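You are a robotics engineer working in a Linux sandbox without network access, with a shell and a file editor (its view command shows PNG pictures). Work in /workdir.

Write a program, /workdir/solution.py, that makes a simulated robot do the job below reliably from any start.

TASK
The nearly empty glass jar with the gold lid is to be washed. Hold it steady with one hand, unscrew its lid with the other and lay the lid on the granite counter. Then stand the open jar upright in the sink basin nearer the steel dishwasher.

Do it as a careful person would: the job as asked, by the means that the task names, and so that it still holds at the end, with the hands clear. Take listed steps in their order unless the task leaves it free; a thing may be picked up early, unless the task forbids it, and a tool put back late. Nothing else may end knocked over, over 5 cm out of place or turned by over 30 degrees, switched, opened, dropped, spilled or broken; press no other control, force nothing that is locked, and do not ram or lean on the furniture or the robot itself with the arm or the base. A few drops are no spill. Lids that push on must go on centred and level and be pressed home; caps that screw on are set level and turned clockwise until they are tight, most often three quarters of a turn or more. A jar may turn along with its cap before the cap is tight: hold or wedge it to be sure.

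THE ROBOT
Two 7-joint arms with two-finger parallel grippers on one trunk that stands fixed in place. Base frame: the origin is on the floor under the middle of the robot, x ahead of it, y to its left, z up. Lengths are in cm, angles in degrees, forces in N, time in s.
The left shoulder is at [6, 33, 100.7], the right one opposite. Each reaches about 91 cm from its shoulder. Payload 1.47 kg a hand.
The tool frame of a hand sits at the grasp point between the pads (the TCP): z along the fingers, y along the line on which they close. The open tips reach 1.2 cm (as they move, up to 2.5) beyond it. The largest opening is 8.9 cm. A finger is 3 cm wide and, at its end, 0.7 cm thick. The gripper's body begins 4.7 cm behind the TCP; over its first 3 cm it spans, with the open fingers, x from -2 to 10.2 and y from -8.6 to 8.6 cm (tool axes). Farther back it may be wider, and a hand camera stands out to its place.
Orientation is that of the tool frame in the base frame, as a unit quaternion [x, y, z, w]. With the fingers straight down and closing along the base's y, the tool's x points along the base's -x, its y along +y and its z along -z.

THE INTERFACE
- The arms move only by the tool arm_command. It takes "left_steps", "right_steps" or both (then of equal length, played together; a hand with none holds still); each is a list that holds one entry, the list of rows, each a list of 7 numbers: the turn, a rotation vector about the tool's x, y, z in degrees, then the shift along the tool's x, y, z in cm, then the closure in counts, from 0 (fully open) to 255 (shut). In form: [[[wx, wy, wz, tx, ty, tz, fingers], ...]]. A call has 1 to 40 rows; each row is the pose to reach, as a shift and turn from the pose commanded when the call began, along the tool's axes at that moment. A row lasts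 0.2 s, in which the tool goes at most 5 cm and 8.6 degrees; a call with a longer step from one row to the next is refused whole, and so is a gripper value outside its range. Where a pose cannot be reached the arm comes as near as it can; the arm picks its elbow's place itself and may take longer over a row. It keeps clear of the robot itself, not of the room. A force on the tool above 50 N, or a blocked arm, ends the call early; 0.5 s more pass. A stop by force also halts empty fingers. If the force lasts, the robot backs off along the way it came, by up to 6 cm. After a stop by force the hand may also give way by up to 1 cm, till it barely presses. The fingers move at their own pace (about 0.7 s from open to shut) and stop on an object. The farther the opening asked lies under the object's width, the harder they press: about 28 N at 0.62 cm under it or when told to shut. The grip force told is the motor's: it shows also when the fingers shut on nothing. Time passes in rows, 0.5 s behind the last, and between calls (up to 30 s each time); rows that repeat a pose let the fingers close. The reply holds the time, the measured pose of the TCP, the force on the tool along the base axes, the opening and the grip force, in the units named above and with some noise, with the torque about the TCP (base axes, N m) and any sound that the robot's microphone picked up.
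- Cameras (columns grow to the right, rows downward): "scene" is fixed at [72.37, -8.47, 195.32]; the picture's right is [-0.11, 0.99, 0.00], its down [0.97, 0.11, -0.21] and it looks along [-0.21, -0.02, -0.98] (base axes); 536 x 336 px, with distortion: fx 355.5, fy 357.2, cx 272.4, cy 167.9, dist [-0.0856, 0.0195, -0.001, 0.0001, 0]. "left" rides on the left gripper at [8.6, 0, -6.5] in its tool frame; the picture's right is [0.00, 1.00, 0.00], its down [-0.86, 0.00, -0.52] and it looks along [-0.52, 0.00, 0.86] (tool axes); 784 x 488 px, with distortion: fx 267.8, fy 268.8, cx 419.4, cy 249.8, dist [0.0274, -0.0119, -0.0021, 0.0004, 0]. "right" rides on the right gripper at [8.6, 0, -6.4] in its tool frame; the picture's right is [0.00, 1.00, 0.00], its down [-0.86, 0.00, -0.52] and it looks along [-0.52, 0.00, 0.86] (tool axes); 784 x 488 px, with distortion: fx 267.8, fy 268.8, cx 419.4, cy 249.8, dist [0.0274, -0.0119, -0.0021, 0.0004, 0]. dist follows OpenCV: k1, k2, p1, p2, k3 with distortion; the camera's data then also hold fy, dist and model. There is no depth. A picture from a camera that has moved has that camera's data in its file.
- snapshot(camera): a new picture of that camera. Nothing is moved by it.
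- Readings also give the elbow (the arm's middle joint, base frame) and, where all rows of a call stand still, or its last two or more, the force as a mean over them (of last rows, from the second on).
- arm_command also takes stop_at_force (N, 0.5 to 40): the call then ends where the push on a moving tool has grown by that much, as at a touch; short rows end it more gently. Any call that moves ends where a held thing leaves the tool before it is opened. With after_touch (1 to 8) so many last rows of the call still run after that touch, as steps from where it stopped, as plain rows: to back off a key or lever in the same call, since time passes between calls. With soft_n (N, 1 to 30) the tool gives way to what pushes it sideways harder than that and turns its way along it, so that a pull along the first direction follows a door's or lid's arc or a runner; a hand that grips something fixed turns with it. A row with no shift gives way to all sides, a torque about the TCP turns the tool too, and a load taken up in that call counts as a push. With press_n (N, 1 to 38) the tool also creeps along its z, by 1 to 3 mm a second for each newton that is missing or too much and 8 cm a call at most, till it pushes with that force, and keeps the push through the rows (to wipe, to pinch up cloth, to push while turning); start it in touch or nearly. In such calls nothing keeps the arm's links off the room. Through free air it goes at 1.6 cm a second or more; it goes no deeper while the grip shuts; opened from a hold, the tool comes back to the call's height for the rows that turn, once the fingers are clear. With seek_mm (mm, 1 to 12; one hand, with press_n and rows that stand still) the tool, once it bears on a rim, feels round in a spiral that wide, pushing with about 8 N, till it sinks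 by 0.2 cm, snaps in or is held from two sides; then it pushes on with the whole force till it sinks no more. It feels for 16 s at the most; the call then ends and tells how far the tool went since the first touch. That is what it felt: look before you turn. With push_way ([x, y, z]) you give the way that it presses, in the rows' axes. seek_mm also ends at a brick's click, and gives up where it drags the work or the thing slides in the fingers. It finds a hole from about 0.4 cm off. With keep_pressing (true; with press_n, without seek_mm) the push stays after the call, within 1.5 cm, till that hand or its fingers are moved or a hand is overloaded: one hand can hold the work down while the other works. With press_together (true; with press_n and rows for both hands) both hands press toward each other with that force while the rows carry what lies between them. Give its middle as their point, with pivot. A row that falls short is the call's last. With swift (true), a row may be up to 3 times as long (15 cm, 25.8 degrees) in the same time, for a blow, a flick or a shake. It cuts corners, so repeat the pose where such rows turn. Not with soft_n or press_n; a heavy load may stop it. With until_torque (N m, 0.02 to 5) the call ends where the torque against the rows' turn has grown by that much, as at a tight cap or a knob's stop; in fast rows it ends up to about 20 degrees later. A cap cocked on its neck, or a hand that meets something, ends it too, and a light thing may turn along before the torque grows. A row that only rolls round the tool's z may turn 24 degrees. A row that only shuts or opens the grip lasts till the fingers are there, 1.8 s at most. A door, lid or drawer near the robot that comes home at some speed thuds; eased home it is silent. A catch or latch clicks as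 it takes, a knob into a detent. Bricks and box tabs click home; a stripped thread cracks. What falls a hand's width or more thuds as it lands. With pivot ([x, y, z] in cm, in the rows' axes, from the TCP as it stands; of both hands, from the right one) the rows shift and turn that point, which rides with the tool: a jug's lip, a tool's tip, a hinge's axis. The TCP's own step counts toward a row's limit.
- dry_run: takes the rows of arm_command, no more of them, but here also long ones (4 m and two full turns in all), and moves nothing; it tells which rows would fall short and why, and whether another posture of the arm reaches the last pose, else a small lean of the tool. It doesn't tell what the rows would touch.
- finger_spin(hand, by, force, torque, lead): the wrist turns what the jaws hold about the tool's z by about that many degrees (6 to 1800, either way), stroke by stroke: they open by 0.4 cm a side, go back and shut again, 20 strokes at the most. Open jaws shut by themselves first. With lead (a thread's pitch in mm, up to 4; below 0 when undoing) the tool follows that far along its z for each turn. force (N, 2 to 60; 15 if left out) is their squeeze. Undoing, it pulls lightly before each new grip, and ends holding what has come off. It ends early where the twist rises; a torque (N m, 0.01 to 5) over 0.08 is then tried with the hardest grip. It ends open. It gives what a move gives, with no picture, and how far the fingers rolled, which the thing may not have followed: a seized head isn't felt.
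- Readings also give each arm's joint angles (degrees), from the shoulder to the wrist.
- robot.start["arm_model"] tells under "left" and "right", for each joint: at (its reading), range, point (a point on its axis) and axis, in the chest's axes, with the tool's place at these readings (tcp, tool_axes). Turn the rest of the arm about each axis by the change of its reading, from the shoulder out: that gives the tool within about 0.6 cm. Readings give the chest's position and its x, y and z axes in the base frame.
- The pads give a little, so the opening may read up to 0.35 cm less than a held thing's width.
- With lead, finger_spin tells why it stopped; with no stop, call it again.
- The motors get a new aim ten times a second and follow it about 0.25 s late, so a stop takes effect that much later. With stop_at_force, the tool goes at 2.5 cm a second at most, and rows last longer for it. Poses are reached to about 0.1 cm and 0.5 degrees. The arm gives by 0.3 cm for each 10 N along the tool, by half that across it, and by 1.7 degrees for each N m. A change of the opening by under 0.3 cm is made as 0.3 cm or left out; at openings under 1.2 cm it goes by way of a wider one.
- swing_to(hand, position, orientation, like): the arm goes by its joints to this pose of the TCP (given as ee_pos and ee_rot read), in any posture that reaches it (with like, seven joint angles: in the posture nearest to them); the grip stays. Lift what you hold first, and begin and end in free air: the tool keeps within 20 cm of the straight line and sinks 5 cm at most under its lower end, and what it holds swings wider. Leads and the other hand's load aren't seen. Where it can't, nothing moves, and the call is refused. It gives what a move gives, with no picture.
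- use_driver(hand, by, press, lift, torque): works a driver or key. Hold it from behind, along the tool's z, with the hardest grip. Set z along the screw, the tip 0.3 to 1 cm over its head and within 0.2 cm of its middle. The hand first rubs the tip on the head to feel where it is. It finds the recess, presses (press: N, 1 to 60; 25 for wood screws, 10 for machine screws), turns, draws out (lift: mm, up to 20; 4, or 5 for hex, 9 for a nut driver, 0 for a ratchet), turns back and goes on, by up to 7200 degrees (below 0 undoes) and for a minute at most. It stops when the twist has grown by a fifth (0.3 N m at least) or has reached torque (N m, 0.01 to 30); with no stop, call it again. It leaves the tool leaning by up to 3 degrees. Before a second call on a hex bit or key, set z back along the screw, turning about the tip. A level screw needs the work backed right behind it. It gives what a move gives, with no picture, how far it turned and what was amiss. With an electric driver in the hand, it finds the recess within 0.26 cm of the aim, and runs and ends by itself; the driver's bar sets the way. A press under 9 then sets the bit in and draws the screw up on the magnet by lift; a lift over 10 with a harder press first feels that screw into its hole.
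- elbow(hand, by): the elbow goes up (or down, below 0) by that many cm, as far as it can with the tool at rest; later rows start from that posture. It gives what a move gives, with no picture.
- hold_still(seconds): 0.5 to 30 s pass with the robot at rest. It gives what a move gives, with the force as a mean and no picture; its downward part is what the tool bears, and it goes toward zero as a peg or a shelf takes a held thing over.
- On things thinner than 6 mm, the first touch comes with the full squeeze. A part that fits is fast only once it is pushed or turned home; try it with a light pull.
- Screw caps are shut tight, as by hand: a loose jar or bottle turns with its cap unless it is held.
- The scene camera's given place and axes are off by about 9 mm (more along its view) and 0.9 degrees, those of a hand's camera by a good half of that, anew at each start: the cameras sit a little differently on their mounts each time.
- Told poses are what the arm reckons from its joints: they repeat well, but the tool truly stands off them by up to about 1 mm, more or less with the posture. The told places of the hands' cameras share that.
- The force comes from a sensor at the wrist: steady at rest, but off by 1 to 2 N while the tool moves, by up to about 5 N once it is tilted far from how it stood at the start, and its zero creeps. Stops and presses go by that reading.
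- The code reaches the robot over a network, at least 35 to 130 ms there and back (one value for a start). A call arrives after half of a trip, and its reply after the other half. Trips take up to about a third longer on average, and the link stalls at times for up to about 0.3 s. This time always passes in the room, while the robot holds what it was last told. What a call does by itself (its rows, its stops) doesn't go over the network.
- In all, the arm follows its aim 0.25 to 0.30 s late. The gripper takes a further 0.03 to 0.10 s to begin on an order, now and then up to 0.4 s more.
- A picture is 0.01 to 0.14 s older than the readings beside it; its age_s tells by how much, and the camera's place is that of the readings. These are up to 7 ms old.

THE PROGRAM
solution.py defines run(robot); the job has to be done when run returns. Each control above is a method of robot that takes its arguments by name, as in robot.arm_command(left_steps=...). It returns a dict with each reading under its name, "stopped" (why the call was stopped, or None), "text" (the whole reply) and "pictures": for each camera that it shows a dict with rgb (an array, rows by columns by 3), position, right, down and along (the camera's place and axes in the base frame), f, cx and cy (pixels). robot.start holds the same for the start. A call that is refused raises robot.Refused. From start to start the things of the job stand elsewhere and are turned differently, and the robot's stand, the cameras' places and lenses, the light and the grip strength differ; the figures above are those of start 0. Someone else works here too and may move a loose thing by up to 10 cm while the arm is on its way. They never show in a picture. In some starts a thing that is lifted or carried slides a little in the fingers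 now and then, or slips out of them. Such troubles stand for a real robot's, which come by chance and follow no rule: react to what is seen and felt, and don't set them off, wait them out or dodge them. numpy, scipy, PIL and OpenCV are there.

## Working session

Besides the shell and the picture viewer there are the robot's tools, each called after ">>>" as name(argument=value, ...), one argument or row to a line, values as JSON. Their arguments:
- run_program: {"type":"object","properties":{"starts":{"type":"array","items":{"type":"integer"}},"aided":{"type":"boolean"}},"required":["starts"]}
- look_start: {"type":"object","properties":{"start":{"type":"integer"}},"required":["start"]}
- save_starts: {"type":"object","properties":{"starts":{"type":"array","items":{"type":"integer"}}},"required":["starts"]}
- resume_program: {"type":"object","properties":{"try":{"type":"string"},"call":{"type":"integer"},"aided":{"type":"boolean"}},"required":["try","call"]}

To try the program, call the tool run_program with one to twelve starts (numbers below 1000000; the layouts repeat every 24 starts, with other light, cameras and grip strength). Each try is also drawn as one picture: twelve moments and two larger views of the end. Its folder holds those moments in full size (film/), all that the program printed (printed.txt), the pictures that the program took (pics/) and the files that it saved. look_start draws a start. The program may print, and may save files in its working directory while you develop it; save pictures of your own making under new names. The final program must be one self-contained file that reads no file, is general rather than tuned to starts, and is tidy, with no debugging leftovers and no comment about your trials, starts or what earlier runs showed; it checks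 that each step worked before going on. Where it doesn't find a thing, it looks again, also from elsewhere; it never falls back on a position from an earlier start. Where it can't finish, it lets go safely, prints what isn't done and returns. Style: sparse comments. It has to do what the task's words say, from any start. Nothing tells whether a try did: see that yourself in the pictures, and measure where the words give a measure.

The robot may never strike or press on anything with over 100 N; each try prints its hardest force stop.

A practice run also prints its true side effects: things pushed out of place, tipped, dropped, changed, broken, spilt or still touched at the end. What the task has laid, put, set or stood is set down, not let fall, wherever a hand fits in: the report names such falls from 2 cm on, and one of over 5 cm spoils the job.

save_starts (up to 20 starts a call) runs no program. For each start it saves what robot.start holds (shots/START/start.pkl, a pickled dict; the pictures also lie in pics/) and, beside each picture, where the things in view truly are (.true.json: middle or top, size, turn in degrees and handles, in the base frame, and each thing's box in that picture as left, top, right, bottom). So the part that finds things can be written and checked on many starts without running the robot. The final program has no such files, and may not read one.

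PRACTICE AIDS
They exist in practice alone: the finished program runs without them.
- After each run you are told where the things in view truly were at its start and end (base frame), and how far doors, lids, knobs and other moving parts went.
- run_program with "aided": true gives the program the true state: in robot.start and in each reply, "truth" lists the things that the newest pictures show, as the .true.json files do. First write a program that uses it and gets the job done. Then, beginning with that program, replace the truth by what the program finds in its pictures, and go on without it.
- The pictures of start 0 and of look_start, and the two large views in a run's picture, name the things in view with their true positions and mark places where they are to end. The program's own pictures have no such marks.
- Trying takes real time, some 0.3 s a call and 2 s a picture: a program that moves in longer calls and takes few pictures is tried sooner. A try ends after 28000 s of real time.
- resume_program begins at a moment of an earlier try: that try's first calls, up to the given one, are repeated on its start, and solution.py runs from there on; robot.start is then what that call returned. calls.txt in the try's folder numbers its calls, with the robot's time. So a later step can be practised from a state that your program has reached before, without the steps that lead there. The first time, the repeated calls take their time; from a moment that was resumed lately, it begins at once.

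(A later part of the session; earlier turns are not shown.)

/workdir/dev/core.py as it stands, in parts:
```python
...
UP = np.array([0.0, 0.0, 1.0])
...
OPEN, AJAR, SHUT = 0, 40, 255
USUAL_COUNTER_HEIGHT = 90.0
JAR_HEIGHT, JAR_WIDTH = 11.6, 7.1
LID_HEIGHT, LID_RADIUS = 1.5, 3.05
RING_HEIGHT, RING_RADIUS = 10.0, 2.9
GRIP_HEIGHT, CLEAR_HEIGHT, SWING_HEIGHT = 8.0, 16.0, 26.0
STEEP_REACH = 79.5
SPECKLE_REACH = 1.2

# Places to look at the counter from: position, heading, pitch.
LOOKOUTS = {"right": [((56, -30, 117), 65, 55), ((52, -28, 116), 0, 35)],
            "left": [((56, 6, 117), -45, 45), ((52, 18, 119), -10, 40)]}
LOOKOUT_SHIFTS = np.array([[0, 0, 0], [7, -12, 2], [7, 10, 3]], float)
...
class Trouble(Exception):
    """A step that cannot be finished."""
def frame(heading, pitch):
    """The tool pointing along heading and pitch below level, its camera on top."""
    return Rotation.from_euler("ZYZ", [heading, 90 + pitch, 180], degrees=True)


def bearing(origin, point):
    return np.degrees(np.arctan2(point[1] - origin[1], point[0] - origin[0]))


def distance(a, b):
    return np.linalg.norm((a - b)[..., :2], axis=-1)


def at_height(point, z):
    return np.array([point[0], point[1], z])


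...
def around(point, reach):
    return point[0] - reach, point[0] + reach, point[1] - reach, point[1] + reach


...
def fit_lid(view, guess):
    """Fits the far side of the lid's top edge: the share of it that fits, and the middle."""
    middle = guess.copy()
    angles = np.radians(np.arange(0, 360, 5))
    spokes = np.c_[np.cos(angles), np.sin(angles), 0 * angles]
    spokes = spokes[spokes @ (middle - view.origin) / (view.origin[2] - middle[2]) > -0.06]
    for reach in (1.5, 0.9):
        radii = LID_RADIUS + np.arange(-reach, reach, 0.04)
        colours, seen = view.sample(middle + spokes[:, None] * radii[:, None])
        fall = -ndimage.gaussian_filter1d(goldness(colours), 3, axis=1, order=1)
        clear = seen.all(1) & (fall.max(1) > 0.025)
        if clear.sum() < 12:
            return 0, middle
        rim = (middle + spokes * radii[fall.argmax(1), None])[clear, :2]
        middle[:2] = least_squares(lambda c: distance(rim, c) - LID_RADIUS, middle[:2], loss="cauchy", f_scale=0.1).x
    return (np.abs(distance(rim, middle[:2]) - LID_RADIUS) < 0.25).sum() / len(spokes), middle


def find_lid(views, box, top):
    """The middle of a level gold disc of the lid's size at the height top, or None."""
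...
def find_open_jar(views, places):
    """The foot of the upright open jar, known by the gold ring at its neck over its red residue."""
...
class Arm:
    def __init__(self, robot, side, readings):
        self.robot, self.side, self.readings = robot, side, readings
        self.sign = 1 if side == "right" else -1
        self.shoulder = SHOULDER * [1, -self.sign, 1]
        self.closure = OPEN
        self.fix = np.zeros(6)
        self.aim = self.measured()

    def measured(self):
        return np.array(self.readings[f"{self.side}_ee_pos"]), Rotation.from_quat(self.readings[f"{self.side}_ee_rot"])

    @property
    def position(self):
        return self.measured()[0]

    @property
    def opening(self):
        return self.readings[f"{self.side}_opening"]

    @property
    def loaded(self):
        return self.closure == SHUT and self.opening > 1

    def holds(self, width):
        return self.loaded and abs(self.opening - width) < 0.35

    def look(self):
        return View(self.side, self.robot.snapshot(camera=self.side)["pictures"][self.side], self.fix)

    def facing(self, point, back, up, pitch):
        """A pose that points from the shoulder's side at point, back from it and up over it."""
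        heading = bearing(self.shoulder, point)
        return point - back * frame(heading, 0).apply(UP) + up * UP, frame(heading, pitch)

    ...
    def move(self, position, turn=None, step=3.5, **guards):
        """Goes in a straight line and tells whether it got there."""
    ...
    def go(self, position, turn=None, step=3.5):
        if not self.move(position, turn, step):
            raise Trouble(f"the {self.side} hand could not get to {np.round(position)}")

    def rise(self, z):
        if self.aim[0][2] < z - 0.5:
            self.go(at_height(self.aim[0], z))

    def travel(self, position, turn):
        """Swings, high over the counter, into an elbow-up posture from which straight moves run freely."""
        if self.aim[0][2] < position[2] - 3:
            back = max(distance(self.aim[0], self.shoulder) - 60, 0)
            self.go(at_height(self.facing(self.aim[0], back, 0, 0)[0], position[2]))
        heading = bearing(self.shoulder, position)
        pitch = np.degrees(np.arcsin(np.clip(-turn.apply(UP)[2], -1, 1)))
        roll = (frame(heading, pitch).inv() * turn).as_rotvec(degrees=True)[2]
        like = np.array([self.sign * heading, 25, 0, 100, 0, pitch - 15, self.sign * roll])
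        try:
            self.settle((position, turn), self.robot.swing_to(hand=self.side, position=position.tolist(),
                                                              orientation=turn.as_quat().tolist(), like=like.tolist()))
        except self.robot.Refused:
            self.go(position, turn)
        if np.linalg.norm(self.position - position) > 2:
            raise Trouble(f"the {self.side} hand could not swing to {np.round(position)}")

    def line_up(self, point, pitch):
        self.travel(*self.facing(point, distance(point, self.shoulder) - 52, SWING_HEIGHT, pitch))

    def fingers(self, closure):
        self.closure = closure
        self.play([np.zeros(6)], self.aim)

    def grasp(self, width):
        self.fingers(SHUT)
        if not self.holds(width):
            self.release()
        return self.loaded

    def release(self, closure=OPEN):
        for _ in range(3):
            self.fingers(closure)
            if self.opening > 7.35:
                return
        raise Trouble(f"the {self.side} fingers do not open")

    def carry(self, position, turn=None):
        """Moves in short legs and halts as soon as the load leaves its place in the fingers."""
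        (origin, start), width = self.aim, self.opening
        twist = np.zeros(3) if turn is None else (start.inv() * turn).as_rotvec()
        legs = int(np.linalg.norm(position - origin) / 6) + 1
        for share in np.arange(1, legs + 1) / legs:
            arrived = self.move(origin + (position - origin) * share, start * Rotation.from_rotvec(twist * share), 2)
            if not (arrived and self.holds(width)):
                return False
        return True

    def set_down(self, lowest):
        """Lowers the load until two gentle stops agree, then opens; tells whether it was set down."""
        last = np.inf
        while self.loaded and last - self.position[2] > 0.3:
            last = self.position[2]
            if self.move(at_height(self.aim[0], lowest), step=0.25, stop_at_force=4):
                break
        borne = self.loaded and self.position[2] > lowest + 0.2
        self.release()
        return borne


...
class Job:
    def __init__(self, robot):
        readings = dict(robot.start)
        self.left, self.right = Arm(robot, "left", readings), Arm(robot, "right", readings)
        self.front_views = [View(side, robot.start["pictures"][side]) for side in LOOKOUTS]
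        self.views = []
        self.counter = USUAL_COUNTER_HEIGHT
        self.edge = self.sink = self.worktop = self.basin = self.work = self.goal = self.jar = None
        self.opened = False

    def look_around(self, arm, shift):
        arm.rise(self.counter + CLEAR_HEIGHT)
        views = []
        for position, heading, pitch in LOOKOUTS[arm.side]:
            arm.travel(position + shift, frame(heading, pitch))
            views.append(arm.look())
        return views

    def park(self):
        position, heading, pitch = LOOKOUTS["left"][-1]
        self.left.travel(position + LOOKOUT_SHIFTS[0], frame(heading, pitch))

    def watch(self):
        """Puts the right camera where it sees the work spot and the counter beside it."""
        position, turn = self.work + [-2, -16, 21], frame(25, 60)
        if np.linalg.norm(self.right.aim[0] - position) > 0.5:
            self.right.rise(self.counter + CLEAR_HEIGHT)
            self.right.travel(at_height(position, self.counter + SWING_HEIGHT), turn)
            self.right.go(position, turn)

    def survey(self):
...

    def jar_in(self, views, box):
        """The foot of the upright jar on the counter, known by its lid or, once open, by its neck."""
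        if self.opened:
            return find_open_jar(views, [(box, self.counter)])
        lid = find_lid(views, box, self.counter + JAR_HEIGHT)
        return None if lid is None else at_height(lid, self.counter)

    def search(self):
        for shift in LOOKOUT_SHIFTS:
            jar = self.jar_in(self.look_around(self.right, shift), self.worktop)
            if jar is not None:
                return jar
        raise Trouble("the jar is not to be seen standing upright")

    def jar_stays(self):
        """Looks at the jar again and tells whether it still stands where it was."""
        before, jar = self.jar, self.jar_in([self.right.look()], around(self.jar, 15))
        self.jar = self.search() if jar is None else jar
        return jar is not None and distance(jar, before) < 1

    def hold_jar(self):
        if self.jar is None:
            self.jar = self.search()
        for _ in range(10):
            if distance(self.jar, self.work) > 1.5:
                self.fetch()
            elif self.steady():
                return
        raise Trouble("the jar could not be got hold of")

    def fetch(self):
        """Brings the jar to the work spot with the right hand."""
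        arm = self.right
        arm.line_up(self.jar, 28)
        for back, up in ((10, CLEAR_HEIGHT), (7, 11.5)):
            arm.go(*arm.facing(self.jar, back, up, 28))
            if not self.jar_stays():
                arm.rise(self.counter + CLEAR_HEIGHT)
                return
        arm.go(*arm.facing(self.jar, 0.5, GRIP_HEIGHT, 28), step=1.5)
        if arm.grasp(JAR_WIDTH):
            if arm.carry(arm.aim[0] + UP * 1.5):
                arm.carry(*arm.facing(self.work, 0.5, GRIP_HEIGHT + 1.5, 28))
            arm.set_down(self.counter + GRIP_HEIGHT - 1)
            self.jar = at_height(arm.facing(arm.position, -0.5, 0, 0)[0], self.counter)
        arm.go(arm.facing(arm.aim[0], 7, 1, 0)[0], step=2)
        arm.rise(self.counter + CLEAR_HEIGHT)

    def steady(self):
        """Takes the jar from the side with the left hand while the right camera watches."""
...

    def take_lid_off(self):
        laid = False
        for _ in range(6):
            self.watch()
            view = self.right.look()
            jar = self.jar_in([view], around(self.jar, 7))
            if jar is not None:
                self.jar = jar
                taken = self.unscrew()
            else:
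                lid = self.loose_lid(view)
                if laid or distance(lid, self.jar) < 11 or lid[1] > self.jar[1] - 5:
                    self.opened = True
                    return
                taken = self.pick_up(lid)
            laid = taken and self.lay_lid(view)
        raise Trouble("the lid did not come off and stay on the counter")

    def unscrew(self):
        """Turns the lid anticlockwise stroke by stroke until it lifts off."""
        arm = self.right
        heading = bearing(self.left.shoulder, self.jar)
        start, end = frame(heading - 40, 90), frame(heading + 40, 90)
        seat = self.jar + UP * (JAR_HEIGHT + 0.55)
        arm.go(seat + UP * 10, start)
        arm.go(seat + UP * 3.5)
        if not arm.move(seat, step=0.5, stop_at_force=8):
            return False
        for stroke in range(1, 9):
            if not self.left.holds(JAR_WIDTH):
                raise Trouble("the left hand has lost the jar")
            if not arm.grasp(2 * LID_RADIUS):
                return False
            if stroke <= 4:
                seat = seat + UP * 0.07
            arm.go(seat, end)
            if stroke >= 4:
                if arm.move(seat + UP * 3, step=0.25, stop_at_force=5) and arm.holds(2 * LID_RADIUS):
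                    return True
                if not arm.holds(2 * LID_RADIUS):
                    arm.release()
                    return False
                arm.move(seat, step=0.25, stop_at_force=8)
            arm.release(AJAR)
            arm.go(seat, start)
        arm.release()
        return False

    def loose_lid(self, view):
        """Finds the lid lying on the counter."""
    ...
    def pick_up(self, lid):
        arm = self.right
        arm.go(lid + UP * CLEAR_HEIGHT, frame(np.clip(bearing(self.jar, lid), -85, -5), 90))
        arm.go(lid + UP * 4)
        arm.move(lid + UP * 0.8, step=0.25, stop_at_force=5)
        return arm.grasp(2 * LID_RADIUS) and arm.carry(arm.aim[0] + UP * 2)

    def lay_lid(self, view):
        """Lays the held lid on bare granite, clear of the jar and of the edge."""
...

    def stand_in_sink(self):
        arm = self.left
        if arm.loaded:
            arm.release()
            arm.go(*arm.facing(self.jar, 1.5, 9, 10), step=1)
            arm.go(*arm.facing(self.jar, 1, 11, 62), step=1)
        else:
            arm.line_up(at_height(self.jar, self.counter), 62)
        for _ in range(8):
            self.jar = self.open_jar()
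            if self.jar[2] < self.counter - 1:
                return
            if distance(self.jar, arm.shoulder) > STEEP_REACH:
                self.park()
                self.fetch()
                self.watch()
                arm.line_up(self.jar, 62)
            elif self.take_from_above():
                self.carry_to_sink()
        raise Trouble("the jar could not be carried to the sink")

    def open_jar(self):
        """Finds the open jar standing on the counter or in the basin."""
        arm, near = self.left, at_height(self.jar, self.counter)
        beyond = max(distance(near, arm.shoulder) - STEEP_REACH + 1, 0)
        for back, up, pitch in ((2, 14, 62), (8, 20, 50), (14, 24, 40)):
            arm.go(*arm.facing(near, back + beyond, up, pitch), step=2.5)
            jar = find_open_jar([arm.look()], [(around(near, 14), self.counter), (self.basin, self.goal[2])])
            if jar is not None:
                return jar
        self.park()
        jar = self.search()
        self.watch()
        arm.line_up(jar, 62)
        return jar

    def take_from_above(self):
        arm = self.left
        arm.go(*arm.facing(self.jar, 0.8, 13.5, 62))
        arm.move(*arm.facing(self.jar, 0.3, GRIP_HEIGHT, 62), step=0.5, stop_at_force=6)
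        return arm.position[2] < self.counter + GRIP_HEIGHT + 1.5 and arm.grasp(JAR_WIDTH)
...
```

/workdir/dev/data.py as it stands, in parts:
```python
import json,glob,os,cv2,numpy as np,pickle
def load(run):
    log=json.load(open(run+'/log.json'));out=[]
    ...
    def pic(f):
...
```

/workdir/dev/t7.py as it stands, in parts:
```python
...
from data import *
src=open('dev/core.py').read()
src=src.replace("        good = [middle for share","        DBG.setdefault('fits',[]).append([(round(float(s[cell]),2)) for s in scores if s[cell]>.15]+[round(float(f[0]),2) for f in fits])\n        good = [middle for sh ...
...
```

```bash
cd /workdir && cp dev/core.py dev/core_v1.py && python3 - <<'E'
s=open('dev/core.py').read()
def rep(a,b):
    global s
    assert s.count(a)==1,(s.count(a),a)
    s=s.replace(a,b)
def between(a,b,new):
    global s
    i=s.index(a); j=s.index(b,i) if b else len(s)
    s=s[:i]+new+s[j:]

rep("JAR_HEIGHT, JAR_WIDTH = 11.6, 7.1","JAR_HEIGHT, JAR_WIDTH, JAR_WEIGHT = 11.6, 7.1, 2.0")
rep("GRIP_HEIGHT, CLEAR_HEIGHT, SWING_HEIGHT = 8.0, 16.0, 26.0","GRIP_HEIGHT, CLEAR_HEIGHT, SWING_HEIGHT = 7.7, 16.0, 26.0")

rep("""    return (np.abs(distance(rim, middle[:2]) - LID_RADIUS) < 0.25).sum() / len(spokes), middle
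""","""    radius = least_squares(lambda c: distance(rim, c[:2]) - c[2], [*middle[:2], LID_RADIUS], loss="cauchy", f_scale=0.1).x[2]
    on_rim = np.abs(distance(rim, middle[:2]) - LID_RADIUS) < 0.25
    return on_rim.sum() / len(spokes) * (abs(radius - LID_RADIUS) < 0.4), middle
""")

rep("""        self.closure = OPEN
        self.fix""","""        self.closure = OPEN
        self.least_load = -np.inf
        self.fix""")
rep("""    @property
    def loaded(self):""","""    @property
    def load(self):
        return -self.readings[f"{self.side}_force"][2]

    @property
    def loaded(self):""")

between("    def rise(self, z):","        heading = bearing(self.shoulder, position)",'''    def rise(self, z):
        """Goes up to the height z, drawing in where the reach ends."""
        for back in (0, 5, 5, 5):
            if self.aim[0][2] > z - 0.5 or self.move(at_height(self.facing(self.aim[0], back, 0, 0)[0], z)):
                return
        raise Trouble(f"the {self.side} hand could not rise")

    def travel(self, position, turn):
        """Swings, high over the counter, into an elbow-up posture from which straight moves run freely."""
        self.rise(min(self.counter + CLEAR_HEIGHT, position[2]))
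        if self.aim[0][2] < position[2] - 3:
            back = max(distance(self.aim[0], self.shoulder) - 52, 0)
            self.go(at_height(self.facing(self.aim[0], back, 0, 0)[0], position[2]))
''')
rep("        self.rise(min(self.counter + CLEAR_HEIGHT, position[2]))\n","")

between("    def grasp(self, width):","    def release(",'''    def grasp(self, width, weight=-np.inf):
        self.least_load = self.load + weight / 2
        self.fingers(SHUT)
        if not self.holds(width):
            self.release()
        return self.loaded

''')
between("    def carry(self, position","    def set_down(",'''    def carry(self, position, turn=None):
        """Moves gently in short legs and halts as soon as the load bumps, slips or is no longer borne."""
        (origin, start), width = self.aim, self.opening
        twist = np.zeros(3) if turn is None else (start.inv() * turn).as_rotvec()
        legs = int(np.linalg.norm(position - origin) / 5) + 1
        for share in np.arange(1, legs + 1) / legs:
            arrived = self.move(origin + (position - origin) * share, start * Rotation.from_rotvec(twist * share),
                                step=0.5, stop_at_force=6)
            if not (arrived and self.holds(width) and self.load > self.least_load):
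                return False
        return True

''')

rep("        self.opened = False\n","        self.capped, self.lid_laid = True, False\n")
between("    def park(self):","    def watch(",'''    @property
    def parked(self):
        return np.linalg.norm(self.left.aim[0] - LOOKOUTS["left"][-1][0]) < 0.5

    def park(self):
        """Takes the left hand out of the right one's way, unless it holds the jar."""
        if not (self.parked or self.left.loaded):
            position, heading, pitch = LOOKOUTS["left"][-1]
            self.left.rise(self.counter + CLEAR_HEIGHT)
            self.left.travel(np.array(position, float), frame(heading, pitch))

''')
between("    def jar_in(self","    def fetch(",'''    def jar_in(self, views, box):
        """The foot of the upright jar, known by its lid or, once open, by its neck."""
        if not self.capped:
            return find_open_jar(views, [(box, self.counter), (self.basin, self.goal[2])])
        lid = find_lid(views, box, self.counter + JAR_HEIGHT)
        return None if lid is None else at_height(lid, self.counter)

    def search(self):
        self.park()
        for shift in LOOKOUT_SHIFTS:
            self.jar = self.jar_in(self.look_around(self.right, shift), self.worktop)
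            if self.jar is not None:
                return
        raise Trouble("the jar is not to be seen standing upright")

    def jar_stays(self):
        """Looks at the jar again and tells whether it still stands where it was."""
        before, self.jar = self.jar, self.jar_in([self.right.look()], around(self.jar, 15))
        return self.jar is not None and distance(self.jar, before) < 1

    def hold_jar(self):
        for _ in range(15):
            if self.jar is None:
                self.search()
            if distance(self.jar, self.work) > 1.5:
                self.fetch()
            elif self.steady():
                return
        raise Trouble("the jar could not be got hold of")

''')
rep("""        arm = self.right
        arm.line_up(self.jar, 28)
""","""        arm = self.right
        self.park()
        arm.rise(self.counter + CLEAR_HEIGHT)
        arm.line_up(self.jar, 28)
""")
rep("""        if arm.grasp(JAR_WIDTH):
            if arm.carry(arm.aim[0] + UP * 1.5):""","""        if arm.grasp(JAR_WIDTH, JAR_WEIGHT):
            if arm.carry(arm.aim[0] + UP * 1.5):""")
between("    def take_lid_off(self):","    def unscrew(",'''    def take_lid_off(self):
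        laid = False
        for _ in range(8):
            if self.capped and not self.left.loaded:
                self.hold_jar()
            self.watch()
            view = self.right.look()
            lid = find_lid([view], around(self.work, 9), self.counter + JAR_HEIGHT)
            self.capped = lid is not None
            if not self.capped:
                lid = self.loose_lid(view)
                if laid or distance(lid, self.work) < 11 or lid[1] > self.work[1] - 5:
                    self.lid_laid = True
                    return
                laid = self.pick_up(lid) and self.lay_lid(view)
            elif self.left.loaded:
                self.jar = at_height(lid, self.counter)
                self.capped = not self.unscrew()
                laid = not self.capped and self.lay_lid(view)
        raise Trouble("the lid did not come off and stay on the counter")

''')
between("    def stand_in_sink(self):",None,'''    def stand_in_sink(self):
        arm = self.left
        if arm.loaded:
            arm.release()
            arm.go(*arm.facing(self.jar, 1.5, 9, 10), step=1)
            arm.go(*arm.facing(self.jar, 1, 11, 62), step=1)
        for _ in range(12):
            near = self.jar is not None and self.look_down()
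            if not near:
                self.search()
            if self.jar[2] < self.counter - 1:
                return
            if distance(self.jar, arm.shoulder) > STEEP_REACH:
                self.fetch()
            elif near and self.take_from_above():
                self.carry_to_sink()
        raise Trouble("the jar could not be carried to the sink")

    def look_down(self):
        """Looks for the open jar from over its last place with the left hand; tells whether it was seen."""
        arm, place = self.left, at_height(self.jar, self.counter)
        if self.parked:
            self.watch()
            arm.line_up(place, 62)
        beyond = max(distance(place, arm.shoulder) - STEEP_REACH + 1, 0)
        for back, up, pitch in ((2, 14, 62), (8, 20, 50), (14, 24, 40)):
            arm.go(*arm.facing(place, back + beyond, up, pitch), step=2.5)
            self.jar = self.jar_in([arm.look()], around(place, 14))
            if self.jar is not None:
                return True
        return False

    def take_from_above(self):
        arm = self.left
        arm.go(*arm.facing(self.jar, 0.8, 13.5, 62))
        arm.move(*arm.facing(self.jar, 0.3, GRIP_HEIGHT, 62), step=0.5, stop_at_force=6)
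        return arm.position[2] < self.counter + GRIP_HEIGHT + 1 and arm.grasp(JAR_WIDTH, JAR_WEIGHT)

    def carry_to_sink(self):
        """Carries the jar over the rim and sets it down; if it slips on the way, sets it back on the counter."""
        arm, above = self.left, at_height(self.goal, self.counter)
        lifted = arm.aim[0] + UP * 2.5, arm.aim[1]
        if arm.carry(*lifted) and arm.carry(*arm.facing(above, 0.3, GRIP_HEIGHT + 2.5, 62)):
            arm.carry(*arm.facing(self.goal, 0.3, GRIP_HEIGHT + 4, 62))
        elif arm.loaded and arm.position[1] > self.sink[1] - JAR_WIDTH:
            arm.move(*lifted, step=0.5, stop_at_force=10)
        arm.set_down(self.goal[2] + GRIP_HEIGHT - 3)
        self.jar = arm.position

    def let_go(self):
        """Sets down whatever is held and takes both hands clear."""
        for arm, withdraw in ((self.right, self.watch), (self.left, self.park)):
            try:
                arm.set_down(self.counter - 12)
                if self.work is not None:
                    withdraw()
            except (Trouble, arm.robot.Refused) as trouble:
                print(f"The {arm.side} hand is not clear: {trouble}.")


def run(robot):
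    job = Job(robot)
    for _ in range(3):
        try:
            if job.work is None:
                job.survey()
            if not job.lid_laid:
                job.take_lid_off()
            job.stand_in_sink()
        except (Trouble, robot.Refused) as trouble:
            print(f"Letting go: {trouble}.")
            job.let_go()
        else:
            print("Done: the lid lies on the counter and the open jar stands in the basin.")
            return
    if not job.lid_laid:
        print("Not done: unscrewing the lid and laying it on the counter.")
    print("Not done: standing the open jar in the basin nearer the dishwasher.")
''')
open('dev/core.py','w').write(s)
E
cat dev/core.py dev/wrap.py > solution.py; python3 -c "import solution"; cat dev/t5.py | head -40; cat dev/t7.py | head -30
```

```text
import sys,time;sys.path.insert(0,'dev')
from data import *;from core import *
import base
np.set_printoptions(precision=2,suppress=True,linewidth=220)
print((frame(30,40).inv()*base.frame(30,40)).magnitude(),(frame(-85,90).inv()*base.frame(-85,90)).magnitude())
for run in sorted(glob.glob('runs/014_*')):
    D=load(run);G=lambda tag,cam:[d for d in D if d['tag']==tag and d['cam']==cam][0]
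    t=time.time()
    st=[View(c,G('start',c)['pic']) for c in('right','left')];vs=[View(c,G(t_,c)['pic']) for t_,c in [('B','right'),('A','right'),('S2','left'),('S','left')]]
    z,fx=calibrate(st+vs);vs=[v.fixed(fx) for v in vs];t1=time.time()-t
    ys=G('S','left')['truth']['disposer sink']['top'][1];j=np.array(G('S','left')['truth']['apple butter jar']['centre'])
    e=find_edge(vs,z);s=find_sink(vs,e,z);dw=find_dishwasher(st,e,z)
    dr=find_drain(vs,(s[0]+5,s[0]+48,s[1],(s[1]+s[2])/2),z)
    lid=find_lid(vs,(e-3,e+52,-85,s[1]+4),z+11.6)
    print(run[9:],'z %.2f'%z,'edge',e,'sink',np.array(s)-[0,ys,ys],'dw %.0f'%(dw-ys),'drain',dr-[81.7,ys,74.5],'lid',(lid-j)[:2],'%.1f %.1f'%(t1,time.time()-t))
import sys,time;sys.path.insert(0,'dev')
from data import *
src=open('dev/core.py').read()
src=src.replace("        good = [middle for share","        DBG.setdefault('fits',[]).append([(round(float(s[cell]),2)) for s in scores if s[cell]>.15]+[round(float(f[0]),2) for f in fits])\n        good = [middle for share")
DBG={};exec(src)
np.set_printoptions(precision=2,suppress=True,linewidth=220)
for run in sorted(glob.glob('runs/014_*')):
    D=load(run);G=lambda tag,cam:[d for d in D if d['tag']==tag and d['cam']==cam][0]
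    st=[View(c,G('start',c)['pic']) for c in('right','left')];vs=[View(c,G(t_,c)['pic']) for t_,c in [('B','right'),('A','right'),('S2','left'),('S','left')]]
    z,fx=calibrate(st+vs);vs=[v.fixed(fx) for v in vs]
    ys=G('S','left')['truth']['disposer sink']['top'][1];j=np.array(G('S','left')['truth']['apple butter jar']['centre'])
    e=50.5;s=[0,ys-23];DBG['fits']=[]
    lid=find_lid(vs,(e-3,e+52,-85,s[1]+4),z+11.6);f1=DBG['fits'];DBG['fits']=[]
    fp=[find_lid(vs,b,z+11.6) for b in((e-3,e+52,-85,j[1]-7),(j[0]+7,e+52,-85,s[1]+4))]
    print(run[9:],'%.2f'%distance(lid,j),f1,'false',fp,[x for x in DBG['fits'] if x])
for run in sorted(glob.glob('runs/01[23]_*')):
    if run.endswith('012_start11'): continue
    D=load(run);G=lambda tag,cam,i=0:[d for d in D if d['tag']==tag and d['cam']==cam][i]
    z,fx=calibrate([View(c,G(t_,c)['pic']) for t_,c in [('start','right'),('B','right'),('A','right'),('start','left'),('L1','left')]]);out=[]
    for t_,c,i in [('C1','right',0),('watch','right',0),('held','right',0),('watch','right',-1)]:
        d=G(t_,c,i);v=View(c,d['pic'],fx[c]);l=lid_of(d);DBG['fits']=[]
        f=find_lid([v],around(l,15),l[2]+z-91.5);out.append((None if f is None else round(distance(f,l),2),DBG['fits']))
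    j=np.array(d['truth']['apple butter jar']['centre']);DBG['fits']=[]
    out.append(('nolid',find_lid([v],around(j,7),z+11.6),[x for x in DBG['fits'] if x]))
    print(run[9:],str(out).replace('np.float64','').replace('np.float32',''))
```

```bash
cd /workdir && python3 - <<'E'
s=open('dev/core.py').read()
def rep(a,b):
    global s
    assert s.count(a)==1,(s.count(a),a)
    s=s.replace(a,b)
rep("""        lifted = arm.aim[0] + UP * 2.5, arm.aim[1]
        if arm.carry(*lifted) and arm.carry(*arm.facing(above, 0.3, GRIP_HEIGHT + 2.5, 62)):
""","""        lifted, over = (arm.aim[0] + UP * 2.5, arm.aim[1]), arm.facing(above, 0.3, GRIP_HEIGHT + 2.5, 62)
        if arm.carry(*lifted) and arm.carry(*over):
""")
rep("""            arm.move(*lifted, step=0.5, stop_at_force=10)
""","""            past_rim = arm.position[1] > self.sink[1] + RIM_WIDTH + JAR_WIDTH / 2
            arm.move(*(over if past_rim else lifted), step=0.5, stop_at_force=10)
""")
rep("if it slips on the way, sets it back on the counter.","if it slips short of the basin, sets it back.")
rep("SPECKLE_REACH = 1.2\n","SPECKLE_REACH = 1.2\nRIM_WIDTH = 4.0\n")
open('dev/core.py','w').write(s)
E
cat dev/core.py dev/wrap.py > solution.py; python3 dev/t7.py 2>&1 | cut -c1-220
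```

```text
start24 0.04 [[0.87, 0.86, 0.61, 0.91, 0.85, 0.87]] false [None, None] []
start25 0.12 [[0.79, 0.76, 0.49, 0.53, 0.9, 0.87, 0.7, 0.81]] false [None, None] []
start26 0.12 [[0.72, 0.65, 0.87, 0.92]] false [None, None] []
start27 0.22 [[0.82, 0.78, 0.92, 0.89]] false [None, None] [[0.36, 0.0]]
start28 0.19 [[0.72, 0.7, 0.57, 0.24, 0.69, 0.68, 0.62, 0.92]] false [None, None] []
start29 0.17 [[0.93, 0.9, 0.73, 0.95, 0.87, 0.78]] false [None, None] []
start30 0.24 [[0.83, 0.67, 0.95, 0.86]] false [None, None] []
start31 0.08 [[0.75, 0.71, 0.64, 0.45, 0.83, 0.85, 0.82, 0.0]] false [None, None] []
start32 0.13 [[0.86, 0.84, 0.92, 0.79]] false [None, None] []
start33 0.04 [[0.71, 0.69, 0.57, 0.54, 0.68, 0.63, 0.73, 0.86]] false [None, None] []
start34 0.03 [[0.88, 0.78, 0.35, 0.21, 0.85, 0.95, 0.97, 0.57]] false [None, None] []
start35 0.16 [[0.72, 0.54, 0.67, 0.63, 0.49, 0.92, 0.95, 0.89]] false [None, None] []
start1 [((0.05), [[0.85, 0.97]]), ((0.15), [[0.93, 0.95]]), ((0.12), [[0.9, 0.97]]), ((0.3), [[0.88, 0.8]]), ('nolid', None, [])]
start12 [((0.2), [[0.81, 0.84]]), ((0.17), [[0.89, 0.95]]), ((0.12), [[0.9, 1.0]]), ((0.23), [[0.86, 0.88]]), ('nolid', None, [])]
start2 [((0.17), [[0.84, 0.82]]), ((0.29), [[0.93, 1.0]]), ((0.16), [[0.9, 1.0]]), ((0.19), [[0.91, 0.8]]), ('nolid', None, [])]
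start21 [((0.11), [[0.74, 0.82]]), ((0.15), [[0.87, 0.95]]), ((0.12), [[0.9, 0.97]]), ((0.13), [[0.76, 0.68]]), ('nolid', None, [])]
start5 [((0.1), [[0.79, 0.89]]), ((0.29), [[0.86, 0.95]]), ((0.23), [[0.87, 0.97]]), ((0.26), [[0.84, 0.71]]), ('nolid', None, [])]
start10 [((0.05), [[0.78, 0.87]]), ((0.3), [[0.79, 0.97]]), ((0.27), [[0.87, 0.97]]), ((0.2), [[0.82, 0.77]]), ('nolid', None, [])]
start11 [((0.39), [[0.84, 0.92]]), ((0.29), [[0.78, 0.95]]), ((0.16), [[0.88, 1.0]]), ((0.24), [[0.87, 0.86]]), ('nolid', None, [])]
start3 [((0.03), [[0.81, 0.92]]), ((0.23), [[0.87, 1.0]]), ((0.24), [[0.9, 1.0]]), ((0.19), [[0.89, 0.87]]), ('nolid', None, [])]
start4 [((0.26), [[0.83, 0.95]]), ((0.34), [[0.82, 1.0]]), ((0.24), [[0.89, 1.0]]), ((0.23), [[0.81, 0.74]]), ('nolid', array([ 59.87, -22.1 , 103.13]), [[0.79, 0.74]])]
start6 [((0.05), [[0.79, 0.95]]), ((0.28), [[0.86, 0.95]]), ((0.19), [[0.87, 0.95]]), ((0.31), [[0.83, 0.76]]), ('nolid', None, [])]
start7 [((0.15), [[0.78, 0.89]]), ((0.15), [[0.8, 1.0]]), ((0.1), [[0.85, 1.0]]), ((0.25), [[0.81, 0.77]]), ('nolid', None, [])]
start8 [((0.07), [[0.7, 0.71]]), ((0.2), [[0.64, 0.82]]), ((0.1), [[0.83, 0.97]]), ((0.29), [[0.7, 0.83]]), ('nolid', None, [])]
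start9 [((0.21), [[0.84, 0.92]]), ((0.38), [[0.87, 1.0]]), ((0.27), [[0.87, 1.0]]), ((0.27), [[0.84, 0.67]]), ('nolid', None, [])]
```

>>> run_program(
  starts=[41,42,43,39,8,11],
  aided=true,
)

```text
start 41: the program ran to its end; ended at 173 s after 96 calls; force stops 0; side effects: none; picture: runs/018_start41/film.png
truly, at the start (base frame, cm): apple butter jar middle [85.4, -24.4, 97.1], turned -41.0 degrees; disposer sink top [81.7, 7.5, 74.5], turned 0.0 degrees
truly, at the end (base frame, cm): apple butter jar middle [75.7, -0.5, 80.1], turned -14.0 degrees; disposer sink top [81.7, 7.5, 74.5], turned 0.0 degrees; lid middle [64.3, -39.0, 92.2], turned -85.0 degrees; yellow rag middle [72.4, 27.4, 91.5], its own corners [[64.3, 24.6, 88.4], [79.8, 24.4, 88.1], [80.4, 30.3, 89.6], [64.8, 30.6, 89.4]], 47% lying open; loofah scrubber middle [84.0, 27.6, 93.8]; squeezed lemon half middle [104.7, -11.8, 94.3], turned -50.0 degrees; hand soap pump middle [108.7, -3.9, 110.7], slid to -0.0 (shut 0.0, open 1.3); hand soap bottle middle [109.0, -4.5, 100.4], turned -62.0 degrees; paper towel roll middle [110.3, -24.2, 106.7], turned 0.0 degrees; dish foam bottle middle [118.2, 0.3, 102.7], turned -50.0 degrees
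truly, parts that move: hand soap pump slides from 0 (shut) to 13 (open) mm: -0 at the start, -0 to -0 on the way, -0 at the end; spray bottle trigger turns from 0 (shut) to 20 (open) degrees: -0 at the start, -0 to -0 on the way, -0 at the end; dish foam pump slides from 0 (shut) to 11 (open) mm: -0 at the start, -0 to -0 on the way, -0 at the end; disposer plate turns from 0 (shut) to 360 (open) degrees: 0 at the start, 0 to 0 on the way, 0 at the end
Done: the lid lies on the counter and the open jar stands in the basin.

start 42: the program ran to its end; ended at 235 s after 135 calls; force stops 0; side effects: none; picture: runs/018_start42/film.png
truly, at the start (base frame, cm): apple butter jar middle [68.8, -27.0, 97.1], turned 50.0 degrees; disposer sink top [81.7, 12.5, 74.5], turned 0.0 degrees; lid middle [68.8, -27.0, 102.4], turned 50.0 degrees
truly, at the end (base frame, cm): apple butter jar middle [76.1, 4.4, 80.1], turned 78.0 degrees; disposer sink top [81.7, 12.5, 74.5], turned 0.0 degrees; lid middle [64.3, -33.7, 92.2], turned 21.0 degrees; yellow rag middle [72.4, 32.4, 91.5], its own corners [[64.3, 29.6, 88.4], [79.8, 29.4, 88.1], [80.4, 35.3, 89.6], [64.8, 35.6, 89.4]], 47% lying open; loofah scrubber middle [84.0, 32.6, 93.8]; squeezed lemon half middle [104.7, -6.8, 94.3], turned -50.0 degrees; paper towel roll middle [110.3, -19.2, 106.7], turned 0.0 degrees
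truly, parts that move: disposer plate turns from 0 (shut) to 360 (open) degrees: 0 at the start, 0 to 0 on the way, 0 at the end
Done: the lid lies on the counter and the open jar stands in the basin.

start 43: the program ran to its end; ended at 204 s after 110 calls; force stops 0; side effects: none; picture: runs/018_start43/film.png
truly, at the start (base frame, cm): apple butter jar middle [87.8, -25.2, 97.1], turned 20.0 degrees; disposer sink top [81.7, 17.5, 74.5], turned 0.0 degrees
truly, at the end (base frame, cm): apple butter jar middle [75.8, 9.5, 80.1], turned 56.0 degrees; disposer sink top [81.7, 17.5, 74.5], turned 0.0 degrees; lid middle [63.6, -28.7, 92.2], turned -7.0 degrees; yellow rag middle [72.4, 37.4, 91.5], its own corners [[64.3, 34.6, 88.4], [79.8, 34.4, 88.1], [80.4, 40.3, 89.6], [64.8, 40.6, 89.4]], 47% lying open; loofah scrubber middle [84.0, 37.6, 93.8]; squeezed lemon half middle [104.7, -1.8, 94.3], turned -50.0 degrees; hand soap bottle middle [109.0, 5.5, 100.4], turned -62.0 degrees; faucet spout middle [102.4, 36.5, 100.8], turned to 33.0 degrees (shut -45.0, open 45.0); faucet lever middle [103.3, 37.5, 106.3], turned to -0.0 degrees (shut 0.0, open 28.0); paper towel roll middle [110.3, -14.2, 106.7], turned 0.0 degrees
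truly, parts that move: hand soap pump slides from 0 (shut) to 13 (open) mm: -0 at the start, -0 to -0 on the way, -0 at the end; disposer plate turns from 0 (shut) to 360 (open) degrees: 0 at the start, 0 to 0 on the way, 0 at the end; faucet spout turns from -45 (shut) to 45 (open) degrees: 33 at the start, 33 to 33 on the way, 33 at the end; faucet lever turns from 0 (shut) to 28 (open) degrees: -0 at the start, -0 to -0 on the way, -0 at the end
Done: the lid lies on the counter and the open jar stands in the basin.

start 39: the program ran to its end; ended at 177 s after 105 calls; force stops 0; side effects: none; picture: runs/018_start39/film.png
truly, at the start (base frame, cm): apple butter jar middle [68.2, -25.7, 97.1], turned -161.0 degrees; disposer sink top [81.7, 12.5, 74.5], turned 0.0 degrees; lid middle [68.2, -25.7, 102.4], turned -161.0 degrees
truly, at the end (base frame, cm): apple butter jar middle [75.8, 4.4, 80.1], turned -130.0 degrees; disposer sink top [81.7, 12.5, 74.5], turned 0.0 degrees; lid middle [63.7, -33.5, 92.2], turned 171.0 degrees; yellow rag middle [72.4, 32.4, 91.5], its own corners [[64.3, 29.6, 88.4], [79.8, 29.4, 88.1], [80.4, 35.3, 89.6], [64.8, 35.6, 89.4]], 47% lying open; loofah scrubber middle [84.0, 32.6, 93.8]; squeezed lemon half middle [104.7, -6.8, 94.3], turned -50.0 degrees; hand soap bottle middle [109.0, 0.5, 100.4], turned -62.0 degrees; paper towel roll middle [110.3, -19.2, 106.7], turned 0.0 degrees
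truly, parts that move: disposer plate turns from 0 (shut) to 360 (open) degrees: 0 at the start, 0 to 0 on the way, 0 at the end
Done: the lid lies on the counter and the open jar stands in the basin.

start 8: the program ran to its end; ended at 172 s after 96 calls; force stops 0; side effects: none; picture: runs/018_start8/film.png
truly, at the start (base frame, cm): apple butter jar middle [69.9, -38.4, 97.1], turned -121.0 degrees; disposer sink top [81.7, 17.5, 74.5], turned 0.0 degrees
truly, at the end (base frame, cm): apple butter jar middle [75.9, 9.5, 80.1], turned -71.0 degrees; disposer sink top [81.7, 17.5, 74.5], turned 0.0 degrees; lid middle [64.2, -28.6, 92.2], turned -134.0 degrees; yellow rag middle [72.4, 37.4, 91.5], its own corners [[64.3, 34.6, 88.4], [79.8, 34.4, 88.1], [80.4, 40.3, 89.6], [64.8, 40.6, 89.4]], 47% lying open; loofah scrubber middle [84.0, 37.6, 93.8]; squeezed lemon half middle [104.7, -1.8, 94.3], turned -50.0 degrees; hand soap pump middle [108.7, 6.1, 110.7], slid to -0.0 (shut 0.0, open 1.3); hand soap bottle middle [109.0, 5.5, 100.4], turned -62.0 degrees; faucet spout middle [102.4, 36.5, 100.8], turned to 33.0 degrees (shut -45.0, open 45.0); faucet lever middle [103.3, 37.5, 106.3], turned to -0.0 degrees (shut 0.0, open 28.0); paper towel roll middle [110.3, -14.2, 106.7], turned 0.0 degrees; dish foam bottle middle [118.2, 10.3, 102.7], turned -50.0 degrees
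truly, parts that move: hand soap pump slides from 0 (shut) to 13 (open) mm: -0 at the start, -0 to -0 on the way, -0 at the end; disposer plate turns from 0 (shut) to 360 (open) degrees: 0 at the start, 0 to 0 on the way, 0 at the end; faucet spout turns from -45 (shut) to 45 (open) degrees: 33 at the start, 33 to 33 on the way, 33 at the end; faucet lever turns from 0 (shut) to 28 (open) degrees: -0 at the start, -0 to -0 on the way, -0 at the end; dish foam pump slides from 0 (shut) to 11 (open) mm: -0 at the start, -0 to -0 on the way, -0 at the end
Done: the lid lies on the counter and the open jar stands in the basin.

start 11: the program ran to its end; ended at 175 s after 95 calls; force stops 0; side effects: none; picture: runs/018_start11/film.png
truly, at the start (base frame, cm): apple butter jar middle [82.5, -14.0, 97.1], turned -159.0 degrees; disposer sink top [81.7, 17.5, 74.5], turned 0.0 degrees
truly, at the end (base frame, cm): apple butter jar middle [75.5, 9.4, 80.1], turned -127.0 degrees; disposer sink top [81.7, 17.5, 74.5], turned 0.0 degrees; lid middle [64.3, -29.0, 92.2], turned 176.0 degrees; yellow rag middle [72.4, 37.4, 91.5], its own corners [[64.3, 34.6, 88.4], [79.8, 34.4, 88.1], [80.4, 40.3, 89.6], [64.8, 40.6, 89.4]], 47% lying open; loofah scrubber middle [84.0, 37.6, 93.8]; faucet spout middle [102.4, 36.5, 100.8], turned to 33.0 degrees (shut -45.0, open 45.0); faucet lever middle [103.3, 37.5, 106.3], turned to -0.0 degrees (shut 0.0, open 28.0)
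truly, parts that move: disposer plate turns from 0 (shut) to 360 (open) degrees: 0 at the start, 0 to 0 on the way, 0 at the end; faucet spout turns from -45 (shut) to 45 (open) degrees: 33 at the start, 33 to 33 on the way, 33 at the end; faucet lever turns from 0 (shut) to 28 (open) degrees: -0 at the start, -0 to -0 on the way, -0 at the end
Done: the lid lies on the counter and the open jar stands in the basin.
```

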